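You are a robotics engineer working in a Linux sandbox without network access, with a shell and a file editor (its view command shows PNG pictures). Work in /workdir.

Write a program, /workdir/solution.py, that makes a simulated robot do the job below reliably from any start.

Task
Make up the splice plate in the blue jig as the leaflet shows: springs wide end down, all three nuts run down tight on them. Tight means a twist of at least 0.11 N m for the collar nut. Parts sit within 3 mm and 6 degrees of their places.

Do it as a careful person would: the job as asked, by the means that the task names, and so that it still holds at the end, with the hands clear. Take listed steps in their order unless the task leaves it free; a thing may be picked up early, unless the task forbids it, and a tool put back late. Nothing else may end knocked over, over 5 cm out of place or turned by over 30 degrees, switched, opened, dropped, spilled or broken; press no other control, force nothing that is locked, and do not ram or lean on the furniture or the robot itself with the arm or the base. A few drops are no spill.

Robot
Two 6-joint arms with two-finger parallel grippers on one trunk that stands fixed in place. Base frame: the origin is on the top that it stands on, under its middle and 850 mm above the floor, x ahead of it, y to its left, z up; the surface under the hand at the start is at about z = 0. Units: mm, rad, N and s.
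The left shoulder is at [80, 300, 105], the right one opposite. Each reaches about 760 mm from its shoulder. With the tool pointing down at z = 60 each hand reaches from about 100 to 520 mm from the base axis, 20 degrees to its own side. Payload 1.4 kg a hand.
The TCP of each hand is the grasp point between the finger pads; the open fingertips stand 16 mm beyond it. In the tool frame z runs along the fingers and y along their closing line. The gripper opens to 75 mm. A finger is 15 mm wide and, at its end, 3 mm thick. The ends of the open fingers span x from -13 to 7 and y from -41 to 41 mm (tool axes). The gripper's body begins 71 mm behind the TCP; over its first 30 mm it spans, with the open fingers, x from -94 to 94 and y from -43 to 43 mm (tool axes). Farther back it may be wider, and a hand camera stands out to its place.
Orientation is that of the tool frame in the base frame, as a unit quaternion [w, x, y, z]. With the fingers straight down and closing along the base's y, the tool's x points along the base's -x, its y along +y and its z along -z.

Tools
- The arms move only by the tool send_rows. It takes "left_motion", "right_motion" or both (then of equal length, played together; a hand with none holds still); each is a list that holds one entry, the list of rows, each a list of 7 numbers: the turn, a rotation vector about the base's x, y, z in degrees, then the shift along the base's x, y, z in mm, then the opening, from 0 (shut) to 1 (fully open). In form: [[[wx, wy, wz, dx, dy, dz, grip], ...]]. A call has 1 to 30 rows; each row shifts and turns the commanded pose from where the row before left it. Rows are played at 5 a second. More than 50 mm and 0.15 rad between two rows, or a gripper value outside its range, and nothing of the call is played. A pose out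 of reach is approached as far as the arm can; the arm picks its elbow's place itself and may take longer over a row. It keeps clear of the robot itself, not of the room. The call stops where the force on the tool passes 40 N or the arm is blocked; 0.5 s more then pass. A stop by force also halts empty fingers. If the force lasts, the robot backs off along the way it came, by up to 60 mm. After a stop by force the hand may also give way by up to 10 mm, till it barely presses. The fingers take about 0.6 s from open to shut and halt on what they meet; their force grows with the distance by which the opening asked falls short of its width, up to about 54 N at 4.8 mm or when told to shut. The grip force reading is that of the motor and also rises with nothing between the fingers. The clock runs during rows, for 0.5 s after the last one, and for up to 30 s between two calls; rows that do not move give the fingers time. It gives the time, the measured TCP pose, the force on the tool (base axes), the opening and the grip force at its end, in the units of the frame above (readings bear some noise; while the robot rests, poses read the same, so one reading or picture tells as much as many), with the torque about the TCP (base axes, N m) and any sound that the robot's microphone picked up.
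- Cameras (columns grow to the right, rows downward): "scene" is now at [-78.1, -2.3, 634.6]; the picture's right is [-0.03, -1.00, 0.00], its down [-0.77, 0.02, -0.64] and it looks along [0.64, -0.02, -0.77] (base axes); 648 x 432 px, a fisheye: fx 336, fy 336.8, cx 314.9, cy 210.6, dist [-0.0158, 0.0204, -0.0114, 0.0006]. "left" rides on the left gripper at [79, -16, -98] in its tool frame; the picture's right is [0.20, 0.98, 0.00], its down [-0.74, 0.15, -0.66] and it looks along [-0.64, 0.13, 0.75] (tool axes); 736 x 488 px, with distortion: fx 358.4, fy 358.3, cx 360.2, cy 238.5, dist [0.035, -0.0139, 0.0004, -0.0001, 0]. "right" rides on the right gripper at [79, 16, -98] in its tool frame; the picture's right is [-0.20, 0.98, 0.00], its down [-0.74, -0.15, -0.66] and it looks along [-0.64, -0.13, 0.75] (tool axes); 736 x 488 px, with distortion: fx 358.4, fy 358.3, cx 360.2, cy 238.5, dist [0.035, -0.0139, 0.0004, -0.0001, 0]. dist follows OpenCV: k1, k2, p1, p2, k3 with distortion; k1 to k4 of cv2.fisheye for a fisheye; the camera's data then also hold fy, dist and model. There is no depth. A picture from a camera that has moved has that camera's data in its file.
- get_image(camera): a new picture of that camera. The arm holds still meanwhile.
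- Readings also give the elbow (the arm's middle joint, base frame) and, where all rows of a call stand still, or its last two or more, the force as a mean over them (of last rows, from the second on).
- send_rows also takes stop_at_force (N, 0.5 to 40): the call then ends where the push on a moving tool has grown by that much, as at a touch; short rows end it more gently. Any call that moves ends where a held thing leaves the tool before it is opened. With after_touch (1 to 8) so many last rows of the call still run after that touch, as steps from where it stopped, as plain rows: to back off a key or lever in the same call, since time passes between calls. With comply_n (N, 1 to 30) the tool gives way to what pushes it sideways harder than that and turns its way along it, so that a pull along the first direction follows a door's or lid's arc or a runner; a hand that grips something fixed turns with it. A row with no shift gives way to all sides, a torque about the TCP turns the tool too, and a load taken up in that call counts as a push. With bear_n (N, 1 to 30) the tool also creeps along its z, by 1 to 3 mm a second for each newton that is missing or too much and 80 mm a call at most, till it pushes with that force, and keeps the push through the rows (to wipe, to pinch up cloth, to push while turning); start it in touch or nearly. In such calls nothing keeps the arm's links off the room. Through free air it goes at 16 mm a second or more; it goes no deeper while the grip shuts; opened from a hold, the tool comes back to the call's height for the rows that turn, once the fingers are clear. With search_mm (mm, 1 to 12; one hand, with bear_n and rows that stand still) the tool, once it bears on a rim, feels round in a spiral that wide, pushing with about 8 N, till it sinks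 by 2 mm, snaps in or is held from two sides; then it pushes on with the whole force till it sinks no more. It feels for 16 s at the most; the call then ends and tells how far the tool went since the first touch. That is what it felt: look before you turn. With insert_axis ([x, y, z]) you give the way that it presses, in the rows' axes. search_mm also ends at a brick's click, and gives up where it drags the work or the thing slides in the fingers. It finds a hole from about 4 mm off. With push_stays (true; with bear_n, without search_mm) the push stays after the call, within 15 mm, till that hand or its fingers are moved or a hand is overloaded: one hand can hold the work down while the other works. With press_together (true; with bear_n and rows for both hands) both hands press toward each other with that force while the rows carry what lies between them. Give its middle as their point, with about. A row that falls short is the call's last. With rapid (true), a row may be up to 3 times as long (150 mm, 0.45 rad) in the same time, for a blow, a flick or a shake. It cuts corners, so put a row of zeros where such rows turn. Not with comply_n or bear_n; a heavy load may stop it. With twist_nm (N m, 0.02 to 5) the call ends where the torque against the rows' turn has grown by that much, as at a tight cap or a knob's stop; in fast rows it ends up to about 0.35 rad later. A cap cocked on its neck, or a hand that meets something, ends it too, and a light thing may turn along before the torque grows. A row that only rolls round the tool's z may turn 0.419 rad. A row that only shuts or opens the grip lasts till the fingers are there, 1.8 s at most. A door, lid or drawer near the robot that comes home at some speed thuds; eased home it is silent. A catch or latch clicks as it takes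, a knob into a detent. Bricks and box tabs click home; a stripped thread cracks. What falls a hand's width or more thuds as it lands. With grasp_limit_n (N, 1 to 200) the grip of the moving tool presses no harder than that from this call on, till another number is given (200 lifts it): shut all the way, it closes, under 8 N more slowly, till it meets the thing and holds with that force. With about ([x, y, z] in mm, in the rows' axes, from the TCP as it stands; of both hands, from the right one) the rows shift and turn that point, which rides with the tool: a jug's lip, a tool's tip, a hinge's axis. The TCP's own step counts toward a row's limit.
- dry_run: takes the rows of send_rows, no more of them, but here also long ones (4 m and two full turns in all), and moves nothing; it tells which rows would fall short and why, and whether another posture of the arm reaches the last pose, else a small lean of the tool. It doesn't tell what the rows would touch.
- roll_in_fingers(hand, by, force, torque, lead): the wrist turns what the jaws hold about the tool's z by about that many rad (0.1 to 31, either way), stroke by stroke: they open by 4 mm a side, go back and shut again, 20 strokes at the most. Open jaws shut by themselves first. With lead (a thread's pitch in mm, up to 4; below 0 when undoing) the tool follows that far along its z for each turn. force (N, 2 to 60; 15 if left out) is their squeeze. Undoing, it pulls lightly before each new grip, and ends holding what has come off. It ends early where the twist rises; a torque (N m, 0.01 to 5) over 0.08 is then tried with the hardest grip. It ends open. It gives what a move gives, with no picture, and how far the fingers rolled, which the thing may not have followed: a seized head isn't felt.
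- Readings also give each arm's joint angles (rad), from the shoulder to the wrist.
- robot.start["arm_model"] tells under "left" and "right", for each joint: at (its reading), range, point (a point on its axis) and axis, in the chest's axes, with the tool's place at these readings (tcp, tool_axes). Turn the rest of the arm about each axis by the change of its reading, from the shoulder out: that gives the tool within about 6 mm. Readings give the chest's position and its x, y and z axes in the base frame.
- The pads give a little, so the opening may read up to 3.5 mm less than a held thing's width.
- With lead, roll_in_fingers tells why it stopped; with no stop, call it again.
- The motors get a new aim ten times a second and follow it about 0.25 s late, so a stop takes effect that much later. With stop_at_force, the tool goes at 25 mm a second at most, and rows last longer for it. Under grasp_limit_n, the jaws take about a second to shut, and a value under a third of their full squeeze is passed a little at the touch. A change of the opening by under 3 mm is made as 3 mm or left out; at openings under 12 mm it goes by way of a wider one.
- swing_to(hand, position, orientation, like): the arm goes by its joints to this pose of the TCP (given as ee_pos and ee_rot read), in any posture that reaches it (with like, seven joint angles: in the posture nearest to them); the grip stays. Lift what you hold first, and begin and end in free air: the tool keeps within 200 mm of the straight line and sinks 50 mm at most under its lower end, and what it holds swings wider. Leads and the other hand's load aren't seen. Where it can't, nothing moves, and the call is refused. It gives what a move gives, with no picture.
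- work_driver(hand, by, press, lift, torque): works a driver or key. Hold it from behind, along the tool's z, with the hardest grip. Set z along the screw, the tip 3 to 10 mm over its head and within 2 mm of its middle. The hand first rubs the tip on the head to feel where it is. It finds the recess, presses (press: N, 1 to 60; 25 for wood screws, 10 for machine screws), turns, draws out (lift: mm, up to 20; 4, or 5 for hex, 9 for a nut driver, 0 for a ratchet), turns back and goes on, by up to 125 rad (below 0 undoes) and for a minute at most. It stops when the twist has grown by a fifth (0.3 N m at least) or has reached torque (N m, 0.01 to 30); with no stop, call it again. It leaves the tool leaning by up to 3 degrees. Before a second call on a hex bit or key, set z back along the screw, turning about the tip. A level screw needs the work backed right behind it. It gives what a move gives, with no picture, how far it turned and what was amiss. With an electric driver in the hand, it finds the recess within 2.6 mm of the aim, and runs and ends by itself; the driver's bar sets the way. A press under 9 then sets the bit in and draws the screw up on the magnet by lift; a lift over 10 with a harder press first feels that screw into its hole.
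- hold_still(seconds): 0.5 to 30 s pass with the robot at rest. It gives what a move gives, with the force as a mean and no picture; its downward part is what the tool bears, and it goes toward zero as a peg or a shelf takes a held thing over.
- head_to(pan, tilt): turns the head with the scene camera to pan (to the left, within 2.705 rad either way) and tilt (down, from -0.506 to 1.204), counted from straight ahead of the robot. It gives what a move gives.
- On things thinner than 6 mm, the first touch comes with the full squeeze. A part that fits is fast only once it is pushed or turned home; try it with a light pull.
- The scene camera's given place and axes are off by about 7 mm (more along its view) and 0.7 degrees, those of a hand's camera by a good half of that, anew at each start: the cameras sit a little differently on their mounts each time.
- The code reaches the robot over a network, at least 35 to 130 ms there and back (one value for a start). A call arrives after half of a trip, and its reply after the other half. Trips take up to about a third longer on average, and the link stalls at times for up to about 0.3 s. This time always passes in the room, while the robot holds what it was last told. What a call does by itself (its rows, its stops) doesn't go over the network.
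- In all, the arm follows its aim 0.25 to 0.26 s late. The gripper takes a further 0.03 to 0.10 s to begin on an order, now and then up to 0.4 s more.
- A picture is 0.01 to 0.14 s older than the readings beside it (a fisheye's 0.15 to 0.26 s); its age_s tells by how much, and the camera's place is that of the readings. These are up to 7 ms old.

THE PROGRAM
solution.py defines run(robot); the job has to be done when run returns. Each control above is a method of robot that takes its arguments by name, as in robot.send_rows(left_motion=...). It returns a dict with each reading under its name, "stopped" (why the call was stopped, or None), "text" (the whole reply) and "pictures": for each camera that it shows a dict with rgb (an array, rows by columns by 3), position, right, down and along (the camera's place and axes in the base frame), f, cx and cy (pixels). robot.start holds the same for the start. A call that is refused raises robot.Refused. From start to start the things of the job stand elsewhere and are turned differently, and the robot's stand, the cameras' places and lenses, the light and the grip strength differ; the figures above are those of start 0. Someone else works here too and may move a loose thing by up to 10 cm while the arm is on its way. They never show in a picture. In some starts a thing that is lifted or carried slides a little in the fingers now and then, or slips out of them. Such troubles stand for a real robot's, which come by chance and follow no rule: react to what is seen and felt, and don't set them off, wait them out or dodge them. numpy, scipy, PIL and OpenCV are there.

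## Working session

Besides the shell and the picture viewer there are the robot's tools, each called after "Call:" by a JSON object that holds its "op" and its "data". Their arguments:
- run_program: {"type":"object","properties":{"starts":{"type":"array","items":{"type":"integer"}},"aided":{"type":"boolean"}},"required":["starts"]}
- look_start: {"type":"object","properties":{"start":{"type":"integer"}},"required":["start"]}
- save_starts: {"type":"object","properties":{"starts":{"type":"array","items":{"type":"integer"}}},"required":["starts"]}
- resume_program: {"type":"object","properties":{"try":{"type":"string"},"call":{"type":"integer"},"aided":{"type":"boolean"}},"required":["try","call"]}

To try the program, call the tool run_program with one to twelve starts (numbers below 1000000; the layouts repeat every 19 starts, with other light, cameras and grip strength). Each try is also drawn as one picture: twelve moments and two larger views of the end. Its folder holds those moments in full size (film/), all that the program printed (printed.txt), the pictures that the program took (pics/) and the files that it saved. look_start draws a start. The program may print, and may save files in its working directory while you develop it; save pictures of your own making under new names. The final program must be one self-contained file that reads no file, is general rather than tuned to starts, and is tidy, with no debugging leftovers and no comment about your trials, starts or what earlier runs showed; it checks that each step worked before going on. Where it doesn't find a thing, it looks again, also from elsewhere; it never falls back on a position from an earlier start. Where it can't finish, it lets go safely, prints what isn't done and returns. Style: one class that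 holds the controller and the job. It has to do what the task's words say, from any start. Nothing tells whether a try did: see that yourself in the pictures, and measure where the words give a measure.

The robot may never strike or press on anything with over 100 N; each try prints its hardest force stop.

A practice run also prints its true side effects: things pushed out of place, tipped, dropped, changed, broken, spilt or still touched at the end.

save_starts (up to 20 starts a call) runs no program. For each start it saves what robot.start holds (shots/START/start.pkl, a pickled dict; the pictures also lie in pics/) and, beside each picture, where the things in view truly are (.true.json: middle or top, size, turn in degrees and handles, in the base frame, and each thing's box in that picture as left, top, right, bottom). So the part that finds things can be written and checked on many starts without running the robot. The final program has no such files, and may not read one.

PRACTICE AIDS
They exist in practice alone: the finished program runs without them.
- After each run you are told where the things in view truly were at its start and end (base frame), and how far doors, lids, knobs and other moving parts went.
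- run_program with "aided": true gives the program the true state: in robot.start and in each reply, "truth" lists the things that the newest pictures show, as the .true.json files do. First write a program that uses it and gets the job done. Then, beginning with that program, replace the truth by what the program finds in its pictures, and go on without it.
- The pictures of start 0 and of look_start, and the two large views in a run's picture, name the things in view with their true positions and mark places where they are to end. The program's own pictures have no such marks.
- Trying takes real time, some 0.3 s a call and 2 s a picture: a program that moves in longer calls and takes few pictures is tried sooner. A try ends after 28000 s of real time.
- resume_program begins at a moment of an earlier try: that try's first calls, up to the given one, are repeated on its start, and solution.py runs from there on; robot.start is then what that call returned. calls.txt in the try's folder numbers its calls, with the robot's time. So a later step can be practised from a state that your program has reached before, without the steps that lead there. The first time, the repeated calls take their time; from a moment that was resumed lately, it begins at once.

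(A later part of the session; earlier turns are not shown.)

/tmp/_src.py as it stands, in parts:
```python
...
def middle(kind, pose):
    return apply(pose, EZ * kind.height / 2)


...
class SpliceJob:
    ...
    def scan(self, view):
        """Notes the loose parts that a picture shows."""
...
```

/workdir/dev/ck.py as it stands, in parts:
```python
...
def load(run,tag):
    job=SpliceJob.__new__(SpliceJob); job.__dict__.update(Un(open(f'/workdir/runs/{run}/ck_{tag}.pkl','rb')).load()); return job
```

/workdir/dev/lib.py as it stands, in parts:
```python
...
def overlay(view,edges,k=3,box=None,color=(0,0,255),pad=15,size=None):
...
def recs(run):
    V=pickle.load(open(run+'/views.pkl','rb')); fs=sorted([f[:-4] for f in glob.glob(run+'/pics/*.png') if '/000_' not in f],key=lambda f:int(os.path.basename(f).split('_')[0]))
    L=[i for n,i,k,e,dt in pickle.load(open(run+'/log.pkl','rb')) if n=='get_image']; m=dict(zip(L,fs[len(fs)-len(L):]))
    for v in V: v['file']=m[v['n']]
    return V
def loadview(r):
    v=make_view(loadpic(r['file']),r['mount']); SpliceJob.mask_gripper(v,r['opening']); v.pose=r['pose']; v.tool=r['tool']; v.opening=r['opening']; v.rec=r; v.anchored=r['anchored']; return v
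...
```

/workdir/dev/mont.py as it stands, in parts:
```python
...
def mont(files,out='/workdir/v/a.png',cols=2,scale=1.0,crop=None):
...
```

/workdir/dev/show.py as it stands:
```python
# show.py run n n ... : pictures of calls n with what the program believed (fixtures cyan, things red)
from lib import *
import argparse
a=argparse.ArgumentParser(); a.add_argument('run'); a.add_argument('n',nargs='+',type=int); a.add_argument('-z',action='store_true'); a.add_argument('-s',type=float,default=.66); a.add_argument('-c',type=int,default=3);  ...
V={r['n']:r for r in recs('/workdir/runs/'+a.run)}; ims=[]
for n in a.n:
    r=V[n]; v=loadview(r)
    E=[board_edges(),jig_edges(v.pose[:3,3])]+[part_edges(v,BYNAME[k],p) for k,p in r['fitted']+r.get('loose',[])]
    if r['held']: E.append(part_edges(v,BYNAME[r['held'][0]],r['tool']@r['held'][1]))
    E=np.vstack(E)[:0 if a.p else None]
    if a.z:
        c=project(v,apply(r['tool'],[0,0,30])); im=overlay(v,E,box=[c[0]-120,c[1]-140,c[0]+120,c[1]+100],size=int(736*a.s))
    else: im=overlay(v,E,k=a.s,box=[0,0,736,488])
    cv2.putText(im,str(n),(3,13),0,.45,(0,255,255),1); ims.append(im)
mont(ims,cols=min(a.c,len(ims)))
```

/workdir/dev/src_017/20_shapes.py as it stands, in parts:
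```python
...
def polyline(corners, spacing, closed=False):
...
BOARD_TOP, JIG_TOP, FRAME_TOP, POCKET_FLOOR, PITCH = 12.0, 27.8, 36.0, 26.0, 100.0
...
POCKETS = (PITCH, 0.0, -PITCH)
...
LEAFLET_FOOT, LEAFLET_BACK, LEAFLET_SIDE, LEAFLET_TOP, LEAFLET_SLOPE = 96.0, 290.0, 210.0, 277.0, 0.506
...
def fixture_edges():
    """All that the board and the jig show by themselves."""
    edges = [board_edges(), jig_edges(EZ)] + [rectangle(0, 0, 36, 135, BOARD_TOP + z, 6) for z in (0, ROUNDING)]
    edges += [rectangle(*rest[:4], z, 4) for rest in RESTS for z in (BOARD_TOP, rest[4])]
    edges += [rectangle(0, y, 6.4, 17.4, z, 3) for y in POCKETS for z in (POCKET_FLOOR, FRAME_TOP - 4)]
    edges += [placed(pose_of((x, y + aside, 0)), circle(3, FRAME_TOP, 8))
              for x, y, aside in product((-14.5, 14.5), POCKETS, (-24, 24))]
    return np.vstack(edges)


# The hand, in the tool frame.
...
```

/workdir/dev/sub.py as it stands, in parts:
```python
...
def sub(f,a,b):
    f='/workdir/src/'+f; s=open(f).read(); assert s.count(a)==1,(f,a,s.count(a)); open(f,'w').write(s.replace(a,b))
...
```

```bash
cd /workdir/dev; OMP_NUM_THREADS=1 python show.py 017_start111 172 186 191 -s .62; grep -n "note" ../runs/017_start111/dev.txt | sed 's/  */ /g' | cut -c1-150 | head -40
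```

```text
4: 25 t48 note 0.74 plate [ 0.3 293.2 27.1] lean 0.2 yaw 90 | true [ 0. 293. 27.] tilt 0 yaw -90.0
5: 25 t48 note 0.46 bolt [-57.4 298.8 38.1] lean 0.6 yaw 85 | true [-58. 298. 38.] tilt 0 yaw -94.0
6: 27 t58 note 0.59 bolt [-57.4 297.1 38.1] lean 0.6 yaw 84 | true [-58. 298. 38.] tilt 0 yaw -94.0
7: 29 t62 note 0.39 bolt [171.6 348.3 38. ] lean 0.2 yaw 129 | true [170. 349. 38.] tilt 0 yaw -50.0
8: 31 t70 note 0.77 nut [ 67. -36.2 18.5] lean 0.0 yaw 34 | true [ 67. -36. 19.] tilt 0 yaw 155.0
9: 36 t82 note 0.64 nut [ 60.2 -372.1 18.5] lean 0.0 yaw 98 | true [ 60. -372. 19.] tilt 0 yaw -20.0
10: 36 t82 note 0.64 spring [ 69.8 -319.8 22.9] lean 0.0 yaw -86 | true [ 70. -320. 23.] tilt 0 yaw -90.0
11: 36 t82 note 0.74 washer [ 1.2 -319.9 22.5] lean 0.1 yaw 30 | true [ 0. -320. 23.] tilt 0 yaw -90.0
12: 36 t82 note 0.40 spring [ 100.1 -439.5 16.6] lean 28.2 yaw -127 | true [ 100. -439. 17.] tilt 28 yaw 177.0
13: 36 t82 note 0.65 washer [ 0.9 -254.6 22.8] lean 1.0 yaw 6 | true [ 0. -255. 23.] tilt 0 yaw -90.0
14: 36 t82 note 0.59 washer [ 0.6 -385.3 22.5] lean 0.0 yaw 0 | true [ 0. -385. 23.] tilt 0 yaw -90.0
15: 38 t97 note 0.71 spring [ 93.1 -249. 22.9] lean 0.0 yaw 107 | true [ 93. -249. 23.] tilt 0 yaw 87.0
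16: 40 t109 note 0.40 nut [ 214.2 -433.7 13.2] lean 38.3 yaw 29 | true [ 213. -434. 13.] tilt 40 yaw -150.0
17: 88 t244 note 0.42 bolt [ 118.7 -204.3 24.6] lean 104.2 yaw -171 | true [165. 251. 38.] tilt 0 yaw -2.0
18: 95 t269 note 0.40 bolt [170.6 348. 38.2] lean 2.3 yaw 129 | true [170. 349. 38.] tilt 0 yaw -50.0
19: 95 t269 note 0.60 bolt [166.1 250.9 38.2] lean 1.4 yaw 0 | true [165. 251. 38.] tilt 0 yaw -2.0
20: 97 t283 note 0.44 bolt [170.5 348.1 38.1] lean 0.4 yaw 132 | true [170. 349. 38.] tilt 0 yaw -50.0
21: 105 t311 note 0.36 bolt [300.7 180.1 13.9] lean 99.8 yaw 72 | true [165. 251. 38.] tilt 0 yaw -2.0
22: 108 t322 note 0.48 nut [ 215. -433.7 13. ] lean 36.8 yaw 33 | true [ 213. -434. 13.] tilt 40 yaw -150.0
55: 191 t434 note 0.49 bolt [ -20.1 -179.4 38.1] lean 0.3 yaw -1 | true [ -21. -179. 38.] tilt 0 yaw 0.0
56: 196 t446 note 0.66 bolt [ -20. -178.4 38.2] lean 0.8 yaw 0 | true [ -21. -179. 38.] tilt 0 yaw 0.0
```

View /workdir/v/a.png

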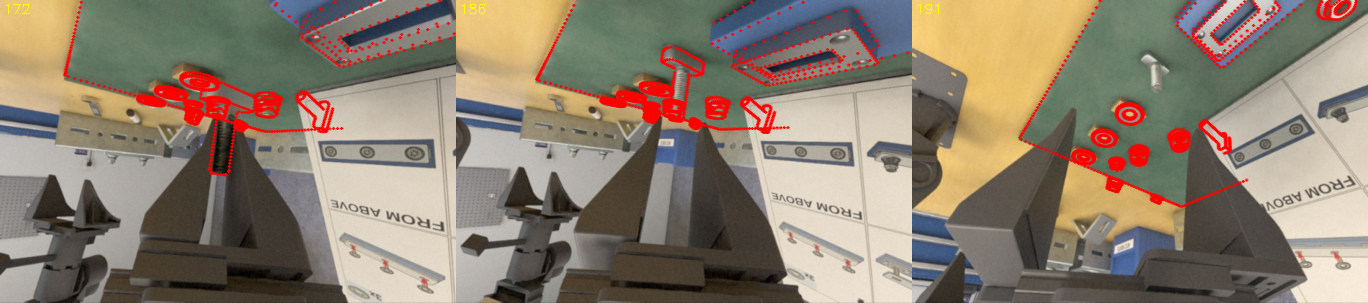

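```bash
cd /workdir/dev; cat > ed.py <<'EOF'
from sub import *
sub('20_shapes.py', '''    """All that the board and the jig show by themselves."""
''', '''    """All that the board, the jig and the leaflet's open sides show by themselves."""
''')
sub('20_shapes.py', '''              for x, y, aside in product((-14.5, 14.5), POCKETS, (-24, 24))]
''', '''              for x, y, aside in product((-14.5, 14.5), POCKETS, (-24, 24))]
    edges += [polyline([(LEAFLET_FOOT + 60 * LEAFLET_SLOPE, y, BOARD_TOP + 60), (LEAFLET_FOOT, y, BOARD_TOP),
                        (LEAFLET_BACK, y, BOARD_TOP)], 4) for y in (-LEAFLET_SIDE, LEAFLET_SIDE)]
''')
EOF
python ed.py; cat > t111.py <<'EOF'
from ck import *
run='017_start111'; V={r['n']:r for r in recs('/workdir/runs/'+run)}; ims=[]
job=load(run,'bolt100')
for n in (88,105,95):
    r=V[n]; v=loadview(r); job.fitted=[]; job.loose=[]; job.scan(v)
    print(n,[(t.kind.name,round(t.match,2),middle(t.kind,t.pose).round()) for t in job.loose])
    ims.append(overlay(v,fixture_edges()[::2],k=.62,box=[0,0,736,488]))
mont(ims,cols=3)
EOF
OMP_NUM_THREADS=1 python t111.py
```

```text
88 [('plate', np.float64(0.67), array([ -0., 293.,  27.])), ('nut', np.float64(0.75), array([ 67., -36.,  19.])), ('spring', np.float64(0.73), array([  93., -249.,   23.]))]
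105 [('bolt', np.float64(0.41), array([171., 349.,  38.])), ('bolt', np.float64(0.52), array([166., 250.,  38.]))]
95 [('bolt', np.float64(0.4), array([171., 348.,  38.])), ('bolt', np.float64(0.6), array([166., 251.,  38.]))]
```

View /workdir/v/a.png

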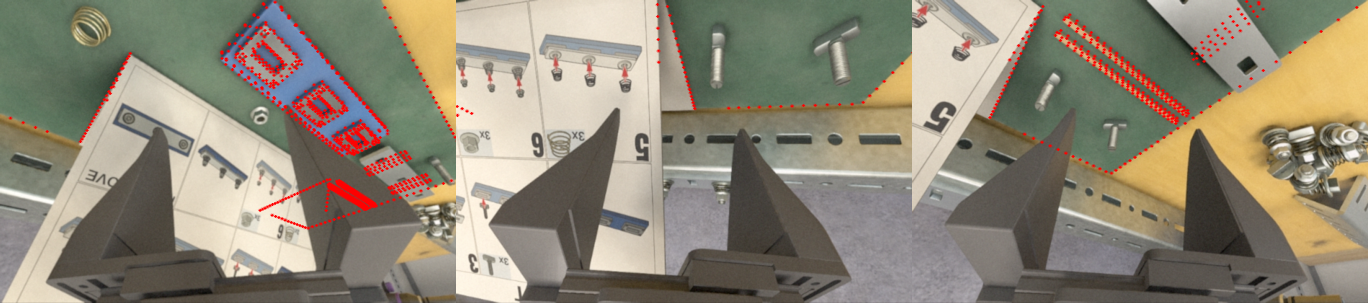

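```bash
cd /workdir/dev; cat > hist.py <<'EOF'
import pickle,glob,sys,numpy as np
JIGS={0:(280,100),1:(280,100),2:(280,0),3:(280,100),4:(230,50),5:(280,500),6:(230,150),7:(280,50),8:(230,100),9:(280,150),10:(280,100),11:(280,150),12:(230,100),13:(230,0),14:(230,200),15:(230,50),16:(280,150),17:(280,100),18:(280,200)}
def hist(run,place):
    s=int(run.split('start')[-1]); J=np.array([*JIGS[s%19],0.]); L=pickle.load(open(run+'/log.pkl','rb')); last={}; out=[]
    for name,n,k,e,_ in L:
        for t in e.get('truth') or []:
            c=np.array(t['centre'])-J-[0,place*(t['name'] not in('splice plate','bolt jig')),0]
            if np.abs(c[:2]).max()<7 and c[2]<{'bare bolt':54,'splice plate':42,'dished washer':46,'cone spring':58,'collar nut':86,'bolt jig':99}.get(t['name'],0):
                v=tuple(c[:2].astype(int).tolist())+((int(c[2]),) if 'nut' in t['name'] else ())
                if last.get(t['name'])!=v: out.append((n,t['name'].split()[1][0].upper(),v))
                last[t['name']]=v
    return out,last
if __name__=='__main__':
  if len(sys.argv)==3 and 'start' in sys.argv[1]:
    print(' '.join('%d%s%s'%(n,k,','.join(map(str,v))) for n,k,v in hist('/workdir/runs/'+sys.argv[1],float(sys.argv[2]))[0]))
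  else:
    from collections import Counter
    C={k:Counter() for k in('dished washer','cone spring','splice plate','bare bolt')}
    for run in sorted(sum([glob.glob(f'/workdir/runs/{p}_start*') for p in sys.argv[1:]],[])):
        for p in (100,0,-100):
            o,l=hist(run,p)
            if l.get('collar nut',(0,0,0))[2]!=74: continue
            for k in C:
                if k in l:
                    d=round(float(np.hypot(*l[k])),1); C[k][d]+=1
                    if d>2.3: print(run[-12:],p,k,l)
    for k in C: print(k,sorted(C[k].items()))
EOF
python hist.py 015 016 017; python hist.py 017_start90 -100; grep "washer" ../runs/017_start90/dev.txt | grep -e "-9[0-9]\.\|-10[0-9]\." | sed 's/  */ /g' | cut -c1-140
```

```text
/015_start58 100 dished washer {'bolt jig': (0, 0), 'bare bolt': (0, 0), 'splice plate': (0, -4), 'dished washer': (1, -3), 'cone spring': (-1, 2), 'collar nut': (0, 0, 74)}
/015_start58 100 splice plate {'bolt jig': (0, 0), 'bare bolt': (0, 0), 'splice plate': (0, -4), 'dished washer': (1, -3), 'cone spring': (-1, 2), 'collar nut': (0, 0, 74)}
/015_start58 0 splice plate {'bolt jig': (0, 0), 'bare bolt': (0, 0), 'splice plate': (0, -4), 'dished washer': (2, -1), 'cone spring': (1, -1), 'collar nut': (0, 0, 74)}
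/015_start58 -100 splice plate {'bolt jig': (0, 0), 'bare bolt': (0, 0), 'splice plate': (0, -4), 'dished washer': (2, 0), 'cone spring': (2, 0), 'collar nut': (0, 0, 74)}
/015_start59 100 dished washer {'bolt jig': (0, 0), 'bare bolt': (0, 0), 'splice plate': (0, -1), 'dished washer': (1, -3), 'cone spring': (-1, -1), 'collar nut': (0, 0, 74)}
/015_start68 100 dished washer {'bolt jig': (0, 0), 'bare bolt': (0, -1), 'splice plate': (0, 0), 'dished washer': (2, -2), 'cone spring': (2, -1), 'collar nut': (0, -1, 74)}
/015_start73 -100 cone spring {'bolt jig': (0, 0), 'bare bolt': (0, -1), 'splice plate': (0, -1), 'dished washer': (2, 1), 'cone spring': (1, -4), 'collar nut': (0, -1, 74)}
/015_start74 0 dished washer {'bolt jig': (0, 0), 'bare bolt': (0, 0), 'splice plate': (0, -1), 'dished washer': (2, -2), 'cone spring': (0, -1), 'collar nut': (0, 0, 74)}
/015_start75 100 dished washer {'bolt jig': (0, 0), 'bare bolt': (0, -1), 'splice plate': (0, -2), 'dished washer': (0, -3), 'cone spring': (1, -2), 'collar nut': (0, -1, 74)}
/017_start90 -100 dished washer {'bolt jig': (0, -1), 'bare bolt': (-1, -1), 'splice plate': (-1, -2), 'dished washer': (-3, 0), 'cone spring': (-2, -1), 'collar nut': (-1, -1, 74)}
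dished washer [(0.0, 7), (1.0, 39), (1.4, 19), (2.0, 11), (2.2, 19), (2.8, 2), (3.0, 2), (3.2, 2)]
cone spring [(0.0, 14), (1.0, 43), (1.4, 25), (2.0, 7), (2.2, 11), (4.1, 1)]
splice plate [(0.0, 21), (1.0, 59), (1.4, 6), (2.0, 6), (2.2, 6), (4.0, 3)]
bare bolt [(0.0, 52), (1.0, 48), (1.4, 1)]
1J0,0 226B-1,0 234B0,0 278P0,-1 408W0,0 603S1,-1 655W-1,0 656W0,0 661W-1,0 674W-1,-1 693S0,-1 694S1,-1 699P1,-1 699W1,-1 699S2,-1 706W0,-1 706S1,-1 707P-1,-1 707B-1,0 707W-2,-1 707S-1,-1 771P0,-1 782S0,-1 790S-1,-1 797S0,-1 798S-1,-1 806S0,-1 810B-1,-1 810S-1,-1 811P0,-2 812S0,-1 817S-1,-1 829P-1,-2 831P0,-2 835P-1,-2 836P0,-2 836S0,-1 837P-1,-2 837S-1,-1 901P0,-1 901W-3,0 901S-2,-1 901N-1,-1,84 904P-1,-1 904N-2,-1,84 905P0,-1 905N-1,-1,83 912B0,-1 912S-1,-1 912N0,-1,83 913P-1,-1 913B-1,-1 913S-2,-1 913N-1,-1,82 919P0,-1 919N-1,-1,80 920P-1,-1 925N-1,-1,81 926N-1,-1,79 927P0,-1 933P-1,-1 934N-1,-1,78 935P-1,-2 941P-1,-1 942P-1,-2 942N-1,-1,77 943P0,-2 947P-1,-2 948N-1,-1,76 955N-1,-1,75 956J0,-1 961N-1,-1,74 962B0,-1 962N0,-1,74 968B-1,-1 968N-1,-1,74 969P0,-2 969N0,-1,74 970P-1,-2 970N-1,-1,74
 24 t47 note 0.38 washer [-11.3 138.9 35.6] lean 23.5 yaw 173 | true [ 0. -255. 23.] tilt 0 yaw -90.0
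 36 t99 note 0.41 washer [ 0.5 -256.5 22.5] lean 0.1 yaw -15 | true [ 0. -255. 23.] tilt 0 yaw -90.0
 38 t105 note 0.69 washer [ 0.9 -255.5 22.8] lean 0.9 yaw 6 | true [ 0. -255. 23.] tilt 0 yaw -90.0
 38 t105 note 0.49 washer [ 0.5 -320.9 22.9] lean 1.3 yaw 6 | true [ 0. -320. 23.] tilt 0 yaw -90.0
 38 t105 note 0.43 washer [ 1.9 -389.2 19.5] lean 0.1 yaw -15 | true [ 0. -385. 23.] tilt 0 yaw -90.0
 47 t152 note 0.48 washer [ 1. -385.3 23. ] lean 1.5 yaw -6 | true [ 0. -385. 23.] tilt 0 yaw -90.0
 291 t446 locate 0.69 washer [ 1.1 -255.1 23.3] lean 2.4 yaw -6 | true [ 0. -255. 23.] tilt 0 yaw -90.0
 293 t448 locate 0.69 washer [ 1.3 -254.1 22.8] lean 0.4 yaw 0 | true [ 0. -255. 23.] tilt 0 yaw -90.0
 333 t492 locate 0.55 washer [ 0.3 -319.8 23.1] lean 2.0 yaw 6 | true [ 0. -320. 23.] tilt 0 yaw -90.0
 335 t494 locate 0.57 washer [ 1. -320.3 22.4] lean 0.4 yaw -0 | true [ 0. -320. 23.] tilt 0 yaw -90.0
 370 t529 ATTEMPT washer -100.0 cpu 98
 370 t529 plan washer -100.0 ('right', 'lean', 0, 'lvl', 1.5, 'bite', 4, 'open', 55, 'give', 0.0, 'direct')
 373 t537 locate 0.64 washer [ -1.1 -385. 22.6] lean 0.2 yaw 0 | true [ 0. -385. 23.] tilt 0 yaw -90.0
 375 t540 locate 0.64 washer [ -1.2 -385.2 22.2] lean 0.5 yaw 0 | true [ 0. -385. 23.] tilt 0 yaw -90.0
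 383 t550 load 0.46 d [-0. -0. -0. 0. 1. -0.] washer [ -2.5 -99.5 115. ] lean 3.9 yaw 16 | true [ -3. -100. 114.] tilt 5 yaw -75.0 jump [-0.
 390 t555 load 0.49 d [-0. 0. -0. -0. -0. 0.] washer [ 1.2 -100.8 84.2] lean 0.4 yaw 15 | true [ 1. -101. 84.] tilt 2 yaw -76.0 jump [ 1.8 -
 401 t564 load 0.52 d [-0. 0. 0. -0. -1. -0.] washer [ -0.7 -100.6 54.7] lean 1.1 yaw 15 | true [ -1. -101. 54.] tilt 2 yaw -75.0 jump [-0.9
 410 t574 let go washer [ -0.1 -100.8 50.8] lean 0.3 yaw 15 | true [ 0. -100. 44.] tilt 0 yaw -75.0
 411 t574 seat 0.59 washer [ 0.2 -100.1 44.5] lean 0.0 yaw 90 | true [ 0. -100. 44.] tilt 0 yaw -75.0
 415 t587 seat 0.68 washer [ 0.3 -100.3 44.5] lean 0.1 yaw 90 | true [ 0. -100. 44.] tilt 0 yaw -75.0
 415 t587 merged 0.68 washer [ 0.3 -100.2 44.5] lean 0.1 yaw 90 | true [ 0. -100. 44.] tilt 0 yaw -75.0
 415 t587 FITTED washer -100.0 [('bolt', [0, -100, 52], 0, -92), ('washer', [0, -100, 44], 0, -75)]
 562 t811 seat 0.61 washer [ 0.3 -100.3 44.5] lean 0.0 yaw 90 | true [ 0. -100. 44.] tilt 0 yaw -75.0
 564 t816 seat 0.45 washer [ -0.5 -100.3 44.5] lean 0.0 yaw 90 | true [ 0. -100. 44.] tilt 0 yaw -75.0
 564 t816 merged 0.61 washer [ 0.3 -100.1 44.5] lean 0.0 yaw 90 | true [ 0. -100. 44.] tilt 0 yaw -75.0
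 613 t882 FITTED spring -100.0 [('bolt', [0, -100, 52], 0, -92), ('washer', [0, -100, 44], 0, -75), ('spring', [1, -101, 57], 0, 33)]
 972 t1500 FITTED nut -100.0 [('bolt', [-1, -101, 52], 0, -92), ('washer', [-3, -100, 44], 0, -76), ('spring', [-2, -101, 57], 0, 32), ('nut
```

```bash
cd /workdir; wc -l src/*.py; cat dev/build.sh; cat dev/e9.py; cat dev/e7.py
```

```text
    83 src/10_geometry.py
   202 src/20_shapes.py
   192 src/25_parts.py
   247 src/30_vision.py
   174 src/35_recognise.py
    74 src/40_arm.py
   144 src/50_job.py
    92 src/55_motion.py
   222 src/60_plan.py
   165 src/65_moves.py
   107 src/70_measure.py
   209 src/75_handle.py
    73 src/80_nuts.py
   141 src/85_job.py
  2125 total
#!/bin/bash
# build.sh [experiment file]: concatenates src (+ experiment) into solution.py
cd /workdir
cat src/*.py > /tmp/sol.py
if [ -n "$1" ]; then cat dev/devjob.py "$1" >> /tmp/sol.py; fi
python -c "import ast;ast.parse(open('/tmp/sol.py').read())" && cp /tmp/sol.py solution.py && wc -l solution.py
_cb = Dev.check_bolt
def check_bolt(self, view, place):
    o = _cb(self, view, place)
    if START in (95, 97, 100, 103, 108, 109) and view.arm.held.kind is NUT and not self.touch_ups['forced', place]:
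        self.touch_ups['forced', place] = 1
        a = np.radians(START * 50 + place * 1.2); o = o + 2.6 * np.array([np.cos(a), np.sin(a)]); say(self.stamp(), ' FORCED', o.round(1))
    return o
Dev.check_bolt = check_bolt
def main(R, job):
    job.work(); R.get_image(camera='scene')
def main(R, job):
    job.work(); R.get_image(camera='scene')
```

```bash
cd /workdir; cat src/75_handle.py src/80_nuts.py
```

```text
    # ---------------------------------------------------------------------------------- handling

    def approach(self, thing, place):
        """Brings a hand over a loose thing and measures it; returns the move that is planned for it."""
        glances = 0
        for visit in range(5):
            before = thing.pose
            move = (visit or thing.failures < 2 or has_entered(thing, place)) and self.plan(thing, place)
            if move:
                arm = move.grip.arm
                arm.grip = min(1.0, move.grip.opening / FULL_OPENING)
                self.travel(arm, backed(before @ move.grip.pose, APPROACH))
                view = self.look(arm)
            elif glances < 2:
                glances += 1
                view = self.inspect_point(middle(thing.kind, before), 210, SWINGS[(thing.failures + glances + 1) % 3])
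            else:
                break
            if view:
                self.locate(view, thing, doubt=True)
            if move and self.follow(thing, before, move.grip):
                return move
        raise RuntimeError(f'the {thing.kind.name} cannot be gripped where it lies')

    def follow(self, thing, before, grip):
        """Carries a grip over to a thing's new measure; tells whether that is near enough for the grip to do."""
        repeat = thing.kind.repeat if thing.kind.repeat > 15 and lean_of(before) < 60 else 2
        goal = max((thing.pose @ pose_of(rotation=turn(EZ, own)) for own in range(0, 360, repeat)),
                   key=lambda pose: np.sum(pose[:3, :3] * before[:3, :3])) @ grip.pose
        step, grip.pose = step_between(before @ grip.pose, goal), inverse(thing.pose) @ goal
        return (np.linalg.norm(step[:3]) < 14 and np.linalg.norm(step[3:]) < 12
                and self.awkwardness(grip.arm, goal, grip.opening, thing, grip.give + 2) < np.inf)

    def hover(self, kind, grip, goal):
        """Brings the open fingers just over a part that they are to grip at a pose, and takes a picture there."""
        self.glide(grip.arm, backed(goal, kind.height - grip.hold.level + grip.hold.bite + 6), 8, rest=1)
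        return self.look(grip.arm)

    def close_on(self, kind, grip, goal, within):
        """Feels the open fingers down to within that many mm of a pose, and shuts them on a part."""
        # A part that lies flat is gripped with the fingertips just off what it lies on, which they feel for.
        arm, beyond = grip.arm, 3.5 if grip.hold.bite < 3 else 0.0
        short = self.advance(arm, backed(goal, -beyond), goal[:3, 2], beyond + 2.5 if beyond else None, 4 + beyond)
        if short > 8:
            raise RuntimeError(f'the fingers met something on their way to the {kind.name}')
        if beyond:
            self.ease_off(arm)
        elif short < 1:
            self.settle(arm, goal, within, 3)
        self.set_opening(arm, 0, grasp_limit_n=kind.squeeze)
        if abs(self.opening(arm) - grip.hold.width) > 3.5:
            raise RuntimeError(f'the fingers closed badly on the {kind.name}')

    def take(self, thing, grip):
        """Takes hold of a loose thing that the hand is over."""
        arm, kind, before = grip.arm, thing.kind, thing.pose
        self.locate(self.hover(kind, grip, before @ grip.pose), thing)
        self.tried.append(pose_of(middle(kind, thing.pose) - middle(kind, before)) @ before @ grip.pose)
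        self.close_on(kind, grip, self.tried[-1], 1.5)
        held, yaw = inverse(self.tool(arm)) @ thing.pose, bearing(thing.pose[:3, 0])
        held[1, 3] -= apply(held, EZ * grip.hold.level)[1]
        arm.held = SimpleNamespace(kind=kind, pose=held, width=self.opening(arm), home=thing.pose,
                                   facing=turn(EZ, yaw - wrapped(yaw - 90, kind.repeat)), failures=thing.failures)
        self.loose, self.tried = without(self.loose, thing), self.tried[:-1]

    def ease_off(self, arm):
        """Raises the tool until it has just left what it pressed on."""
        start = self.tool(arm)[2, 3]
        for _ in range(6):
            if self.tool(arm)[2, 3] < start + 0.4:
                self.play(arm, [np.r_[0, 0, 0.6, 0, 0, 0]])

    def lift(self, arm, height=30.0):
        self.glide(arm, self.eased(arm, shifted(self.tool(arm), EZ * height)), 6)

    def withdraw(self, arm, wider=14.0):
        """Opens the fingers and draws the hand back along them."""
        self.set_opening(arm, self.opening(arm) + wider)
        self.glide(arm, backed(self.tool(arm), 25), 6)
        self.glide(arm, self.eased(arm, backed(self.tool(arm), APPROACH - 25)), 10, rest=1)

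    def let_go(self, arm):
        """Leaves the held thing where it is, among the loose ones, and returns it."""
        thing, arm.held = arm.held, None
        thing.pose, thing.match = self.tool(arm) @ thing.pose, 1.0
        self.loose.append(thing)
        self.withdraw(arm)
        return thing

    def lay_down(self, arm, goals_for):
        """Sets the held part down at the best of the poses that suit its grip, else where it came from."""
        self.check_load(self.look(arm))
        goals = goals_for(SimpleNamespace(arm=arm, pose=inverse(arm.held.pose)))
        _, goal = self.best_goal(arm, arm.held, arm.held.pose, goals, self.opening(arm) + 12)
        goal = arm.held.home if goal is None else goal
        self.travel(arm, shifted(goal, EZ * 40) @ inverse(arm.held.pose))
        self.check_load(self.look(arm))
        self.glide(arm, shifted(goal, EZ * 14) @ inverse(arm.held.pose), 8)
        for _ in range(3):
            if self.advance(arm, shifted(goal, EZ * -12) @ inverse(arm.held.pose)) < 18:
                break
        thing = self.let_go(arm)
        self.locate(self.look(arm), thing, doubt=True)

    @staticmethod
    def over(arm, spot, height):
        """The tool's pose that holds its part upright over a spot, with its underside at a height."""
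        return pose_of((*spot, height), arm.held.facing) @ inverse(arm.held.pose)

    def underside(self, arm):
        return (self.tool(arm) @ arm.held.pose)[2, 3]

    def wriggle(self, arm, press=PRESS):
        """Presses the held part lightly, and circles and twists it, so that it slips off a rim that it sticks on."""
        start, share = self.underside(arm), np.linspace(0, 1, 25)
        swell, angle, zero = np.sin(np.pi * share), 4 * np.pi * share, np.zeros(25)
        path = np.c_[2.8 * swell * np.cos(angle), 2.8 * swell * np.sin(angle), -press * np.minimum(1, 5 * share),
                     zero, zero, arm.held.kind.twist * swell * np.sin(1.5 * angle)]
        self.play(arm, [*np.diff(path, axis=0), STILL])
        if press:
            self.play(arm, [np.r_[0, 0, 0.8 * max(0.0, press + self.underside(arm) - start), 0, 0, 0]])

    def enter(self, arm, place):
        """Brings the held part over its place and feels it into the pocket or onto the bolt."""
        kind, spot = arm.held.kind, (0, place)
        _, seat = self.best_goal(arm, arm.held, arm.held.pose, self.seats(kind, place), self.opening(arm) + 12)
        if seat is None:
            raise RuntimeError(f'the {kind.name} lies awkwardly in the fingers')
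        arm.held.facing = seat[:3, :3]
        self.travel(arm, self.over(arm, spot, kind.mouth + 32))
        view = self.look(arm)
        self.check_load(view)
        if kind not in (BOLT, PLATE):
            spot = self.check_bolt(view, place)
        for aim in np.add(spot, ((0, 0), (0, 0), (1.5, 0), (-1.5, 0), (0, 1.5), (0, -1.5))):
            self.advance(arm, self.over(arm, aim, kind.mouth + 7), free=3)
            self.check_load(self.look(arm))
            inside = self.over(arm, aim, kind.mouth - 6)
            short = self.advance(arm, inside, gate=7.5, press=kind is NUT)
            if kind is NUT:
                self.wriggle(arm, press=0)
            elif short > 2:
                self.wriggle(arm)
                self.advance(arm, inside, gate=np.inf)
            if self.underside(arm) < entry_height(kind):
                return
            self.glide(arm, self.over(arm, aim, kind.mouth + 16), 6)
        raise RuntimeError(f'the {kind.name} does not enter its place')

    def lower(self, arm, place):
        """Brings a bolt or the plate that has entered its place down on the middle of its seat."""
        kind, spot = arm.held.kind, (0, place)
        if kind is PLATE:
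            self.advance(arm, self.over(arm, spot, kind.seat + 7), gate=np.inf, free=3)
            self.check_load(self.look(arm))
            self.settle(arm, self.over(arm, spot, max(self.underside(arm), kind.seat + 4)), 0.6, 4)
        for allowance in (3, 4.5, 4.5):
            self.advance(arm, self.over(arm, spot, kind.seat - 10), gate=np.inf)
            if self.underside(arm) < kind.seat + allowance:
                if kind is BOLT:
                    self.settle(arm, self.over(arm, spot, self.underside(arm) + 0.5), 0.6, 4)
                return
            self.wriggle(arm)
        raise RuntimeError(f'the {kind.name} does not go down to its seat')

    def lower_ring(self, arm, place):
        """Brings a ring down its bolt. It and the fingertips stay off the parts below, lest they drag them."""
        kind = arm.held.kind
        for clearance in (5.0, 2.0):
            tips = apply(self.tool(arm), hand_points(round(self.opening(arm))))[:, 2].min()
            goal = self.over(arm, (0, place), kind.seat + clearance + max(0.0, self.underside(arm) - tips + 2))
            if self.advance(arm, goal, free=3) > 5:
                raise RuntimeError(f'the {kind.name} does not go down to its seat')
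            if clearance > 3:
                self.check_load(self.look(arm))
        if lean_of(self.tool(arm) @ arm.held.pose) > 12:
            raise RuntimeError(f'the {kind.name} has swung in the fingers')
        self.settle(arm, goal, 0.5, 4)

    def check_set(self, arm, thing, place):
        """Measures how a part that the hand has just let go of lies at its place."""
        seen = self.inspect_place(thing.kind, place, self.look(arm))
        if seen.match < FAINT:
            self.forget(thing)
            raise RuntimeError(f'the {thing.kind.name} has not stayed at its place')
        thing.pose = seen.pose
        return thing

    def centre(self, ring, place):
        """Pinches a ring that lies beside the middle of its seat, so that the fingers push it there."""
        kind, line = ring.kind, EY[:2] if ring.kind is WASHER else unit(ring.pose[:2, 3] - (0, place))
        home = SimpleNamespace(kind=kind, pose=pose_of((0, place, kind.seat)))
        self.loose, self.lost_at[kind.name] = without(self.loose, ring), ring.pose[:3, 3]
        grips = [grip for grip in self.grips(home, kind.most_lean)
                 if grip.hold is kind.holds[-1] and abs(grip.pose[:2, 1] @ line) > 0.95]
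        move = self.best_move(home, grips, lambda _: self.seats(kind, place))
        if not move:
            raise RuntimeError(f'the {kind.name} cannot be gripped at its place')
        arm, goal = move.grip.arm, home.pose @ move.grip.pose
        arm.grip = move.grip.opening / FULL_OPENING
        self.travel(arm, backed(goal, APPROACH))
        self.look(arm)
        self.hover(kind, move.grip, goal)
        self.close_on(kind, move.grip, goal, 0.5)
        self.withdraw(arm)
        self.loose.append(ring)
        del self.lost_at[kind.name]
        return self.check_set(arm, ring, place)

    # ------------------------------------------------------------------------- running nuts down

    def stroke_limits(self, arm, place):
        """The highest and the lowest yaw of the tool between which the arm can turn a nut at a place."""
        spot = np.array([0, place, BOLT_TOP + 15])
        yaws = bearing(spot - self.base_of(arm)) + np.arange(-140, 141, 2)
        runs = groupby(yaws, lambda yaw: self.strain(arm, pose_of(spot, pointing(yaw))) < np.inf)
        longest = max((list(run) for free, run in runs if free), key=len)
        return longest[-1] - 2, longest[0] + 2

    def check_nut(self, view, nut, place):
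        """Measures a nut on its bolt."""
        poses = [pose_of((0, place, nut.pose[2, 3] + rise), rotation)
                 for rotation, rise in product(NUT.attitudes[0], (-1.5, 1.5))]
        fit = best_fit(view, NUT, poses, shift_grid(2.5, 0.7), (1, 1, 2, 0.7, 0.7, 15))
        if fit.match < FAINT:
            raise RuntimeError('the nut is no longer on its bolt')
        nut.pose = shifted(fit.pose, EZ * (nut.pose[2, 3] - fit.pose[2, 3]) / 3)

    def regrip(self, arm, nut, place, yaw, highest, squeeze):
        """Opens the fingers, goes back from a yaw as far as the arm can, and grips the nut's flats at a new yaw."""
        def over(heading):
            flats = NUT.holds[0]
            return pose_of(apply(nut.pose, EZ * flats.level) + EZ * (FINGER_TIP - flats.bite + 1), pointing(heading))

        def on_flats(heading):
            return min(highest, heading - wrapped(heading - bearing(nut.pose[:3, 0]), NUT.repeat))

        self.set_opening(arm, 36)
        start = on_flats(highest - 18)
        self.roll(arm, over(yaw), start - yaw, 16)
        self.check_nut(self.look(arm), nut, place)
        start = on_flats(start)
        for _ in range(2):
            self.settle(arm, over(start), 1.0, 3)
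            self.set_opening(arm, 0, grasp_limit_n=squeeze)
            excess = self.opening(arm) - NUT.holds[0].width
            if abs(excess) < 3.5:
                return start
            # The fingers have met the flange below the flats, or the bolt above them.
            nut.pose = shifted(nut.pose, EZ * 2.5 * np.sign(excess))
            self.set_opening(arm, 36)
        raise RuntimeError('the fingers closed badly on the nut')

    def run_down(self, arm, place):
        """Screws the held nut down, stroke by stroke, until it is down and resists a slow turn as well."""
        def yaw_near(expected):
            return expected + wrapped(bearing(-self.tool(arm)[:3, 0]) - expected)

        highest, lowest_yaw = self.stroke_limits(arm, place)
        held, arm.held, self.turning = arm.held, None, place
        nut = SimpleNamespace(kind=NUT, pose=self.tool(arm) @ held.pose)
        self.lost_at[NUT.name] = nut.pose[:3, 3]
        yaw, run, stalls = yaw_near((highest + lowest_yaw) / 2), 0.0, 0
        for stroke in range(24):
            degrees = max(lowest_yaw - yaw, -60 if stalls else -360)
            sink = -degrees / 360 * THREAD_LEAD + (1.5 if 0 < run < 700 else 0)
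            ran = self.roll(arm, self.tool(arm), degrees, 4 if stalls else 16, sink, twist_nm=TIGHT)
            on_tip = stroke == 0 and nut.pose[2, 3] > BOLT_TOP - 4
            if on_tip and gap(self.tool(arm) @ held.pose, pose_of(EY * place)) > 4.5:
                arm.held = held
                del self.lost_at[NUT.name]
                raise RuntimeError('the nut has slid off the tip of its bolt')
            turned, stalls = yaw_near(yaw + degrees / 2) - yaw, 0 if ran else stalls + 1
            nut.pose, run = nudged(nut.pose, np.r_[0, 0, turned / 360 * THREAD_LEAD, 0, 0, turned]), run - turned
            low = run > 1500 or nut.pose[2, 3] < NUT_DOWN + 3
            if stalls >= 2 and low:
                self.withdraw(arm)
                del self.lost_at[NUT.name]
                return nut
            yaw = self.regrip(arm, nut, place, yaw + turned, highest, 40 if stalls or low else 15)
        raise RuntimeError('the nut does not run down')
```

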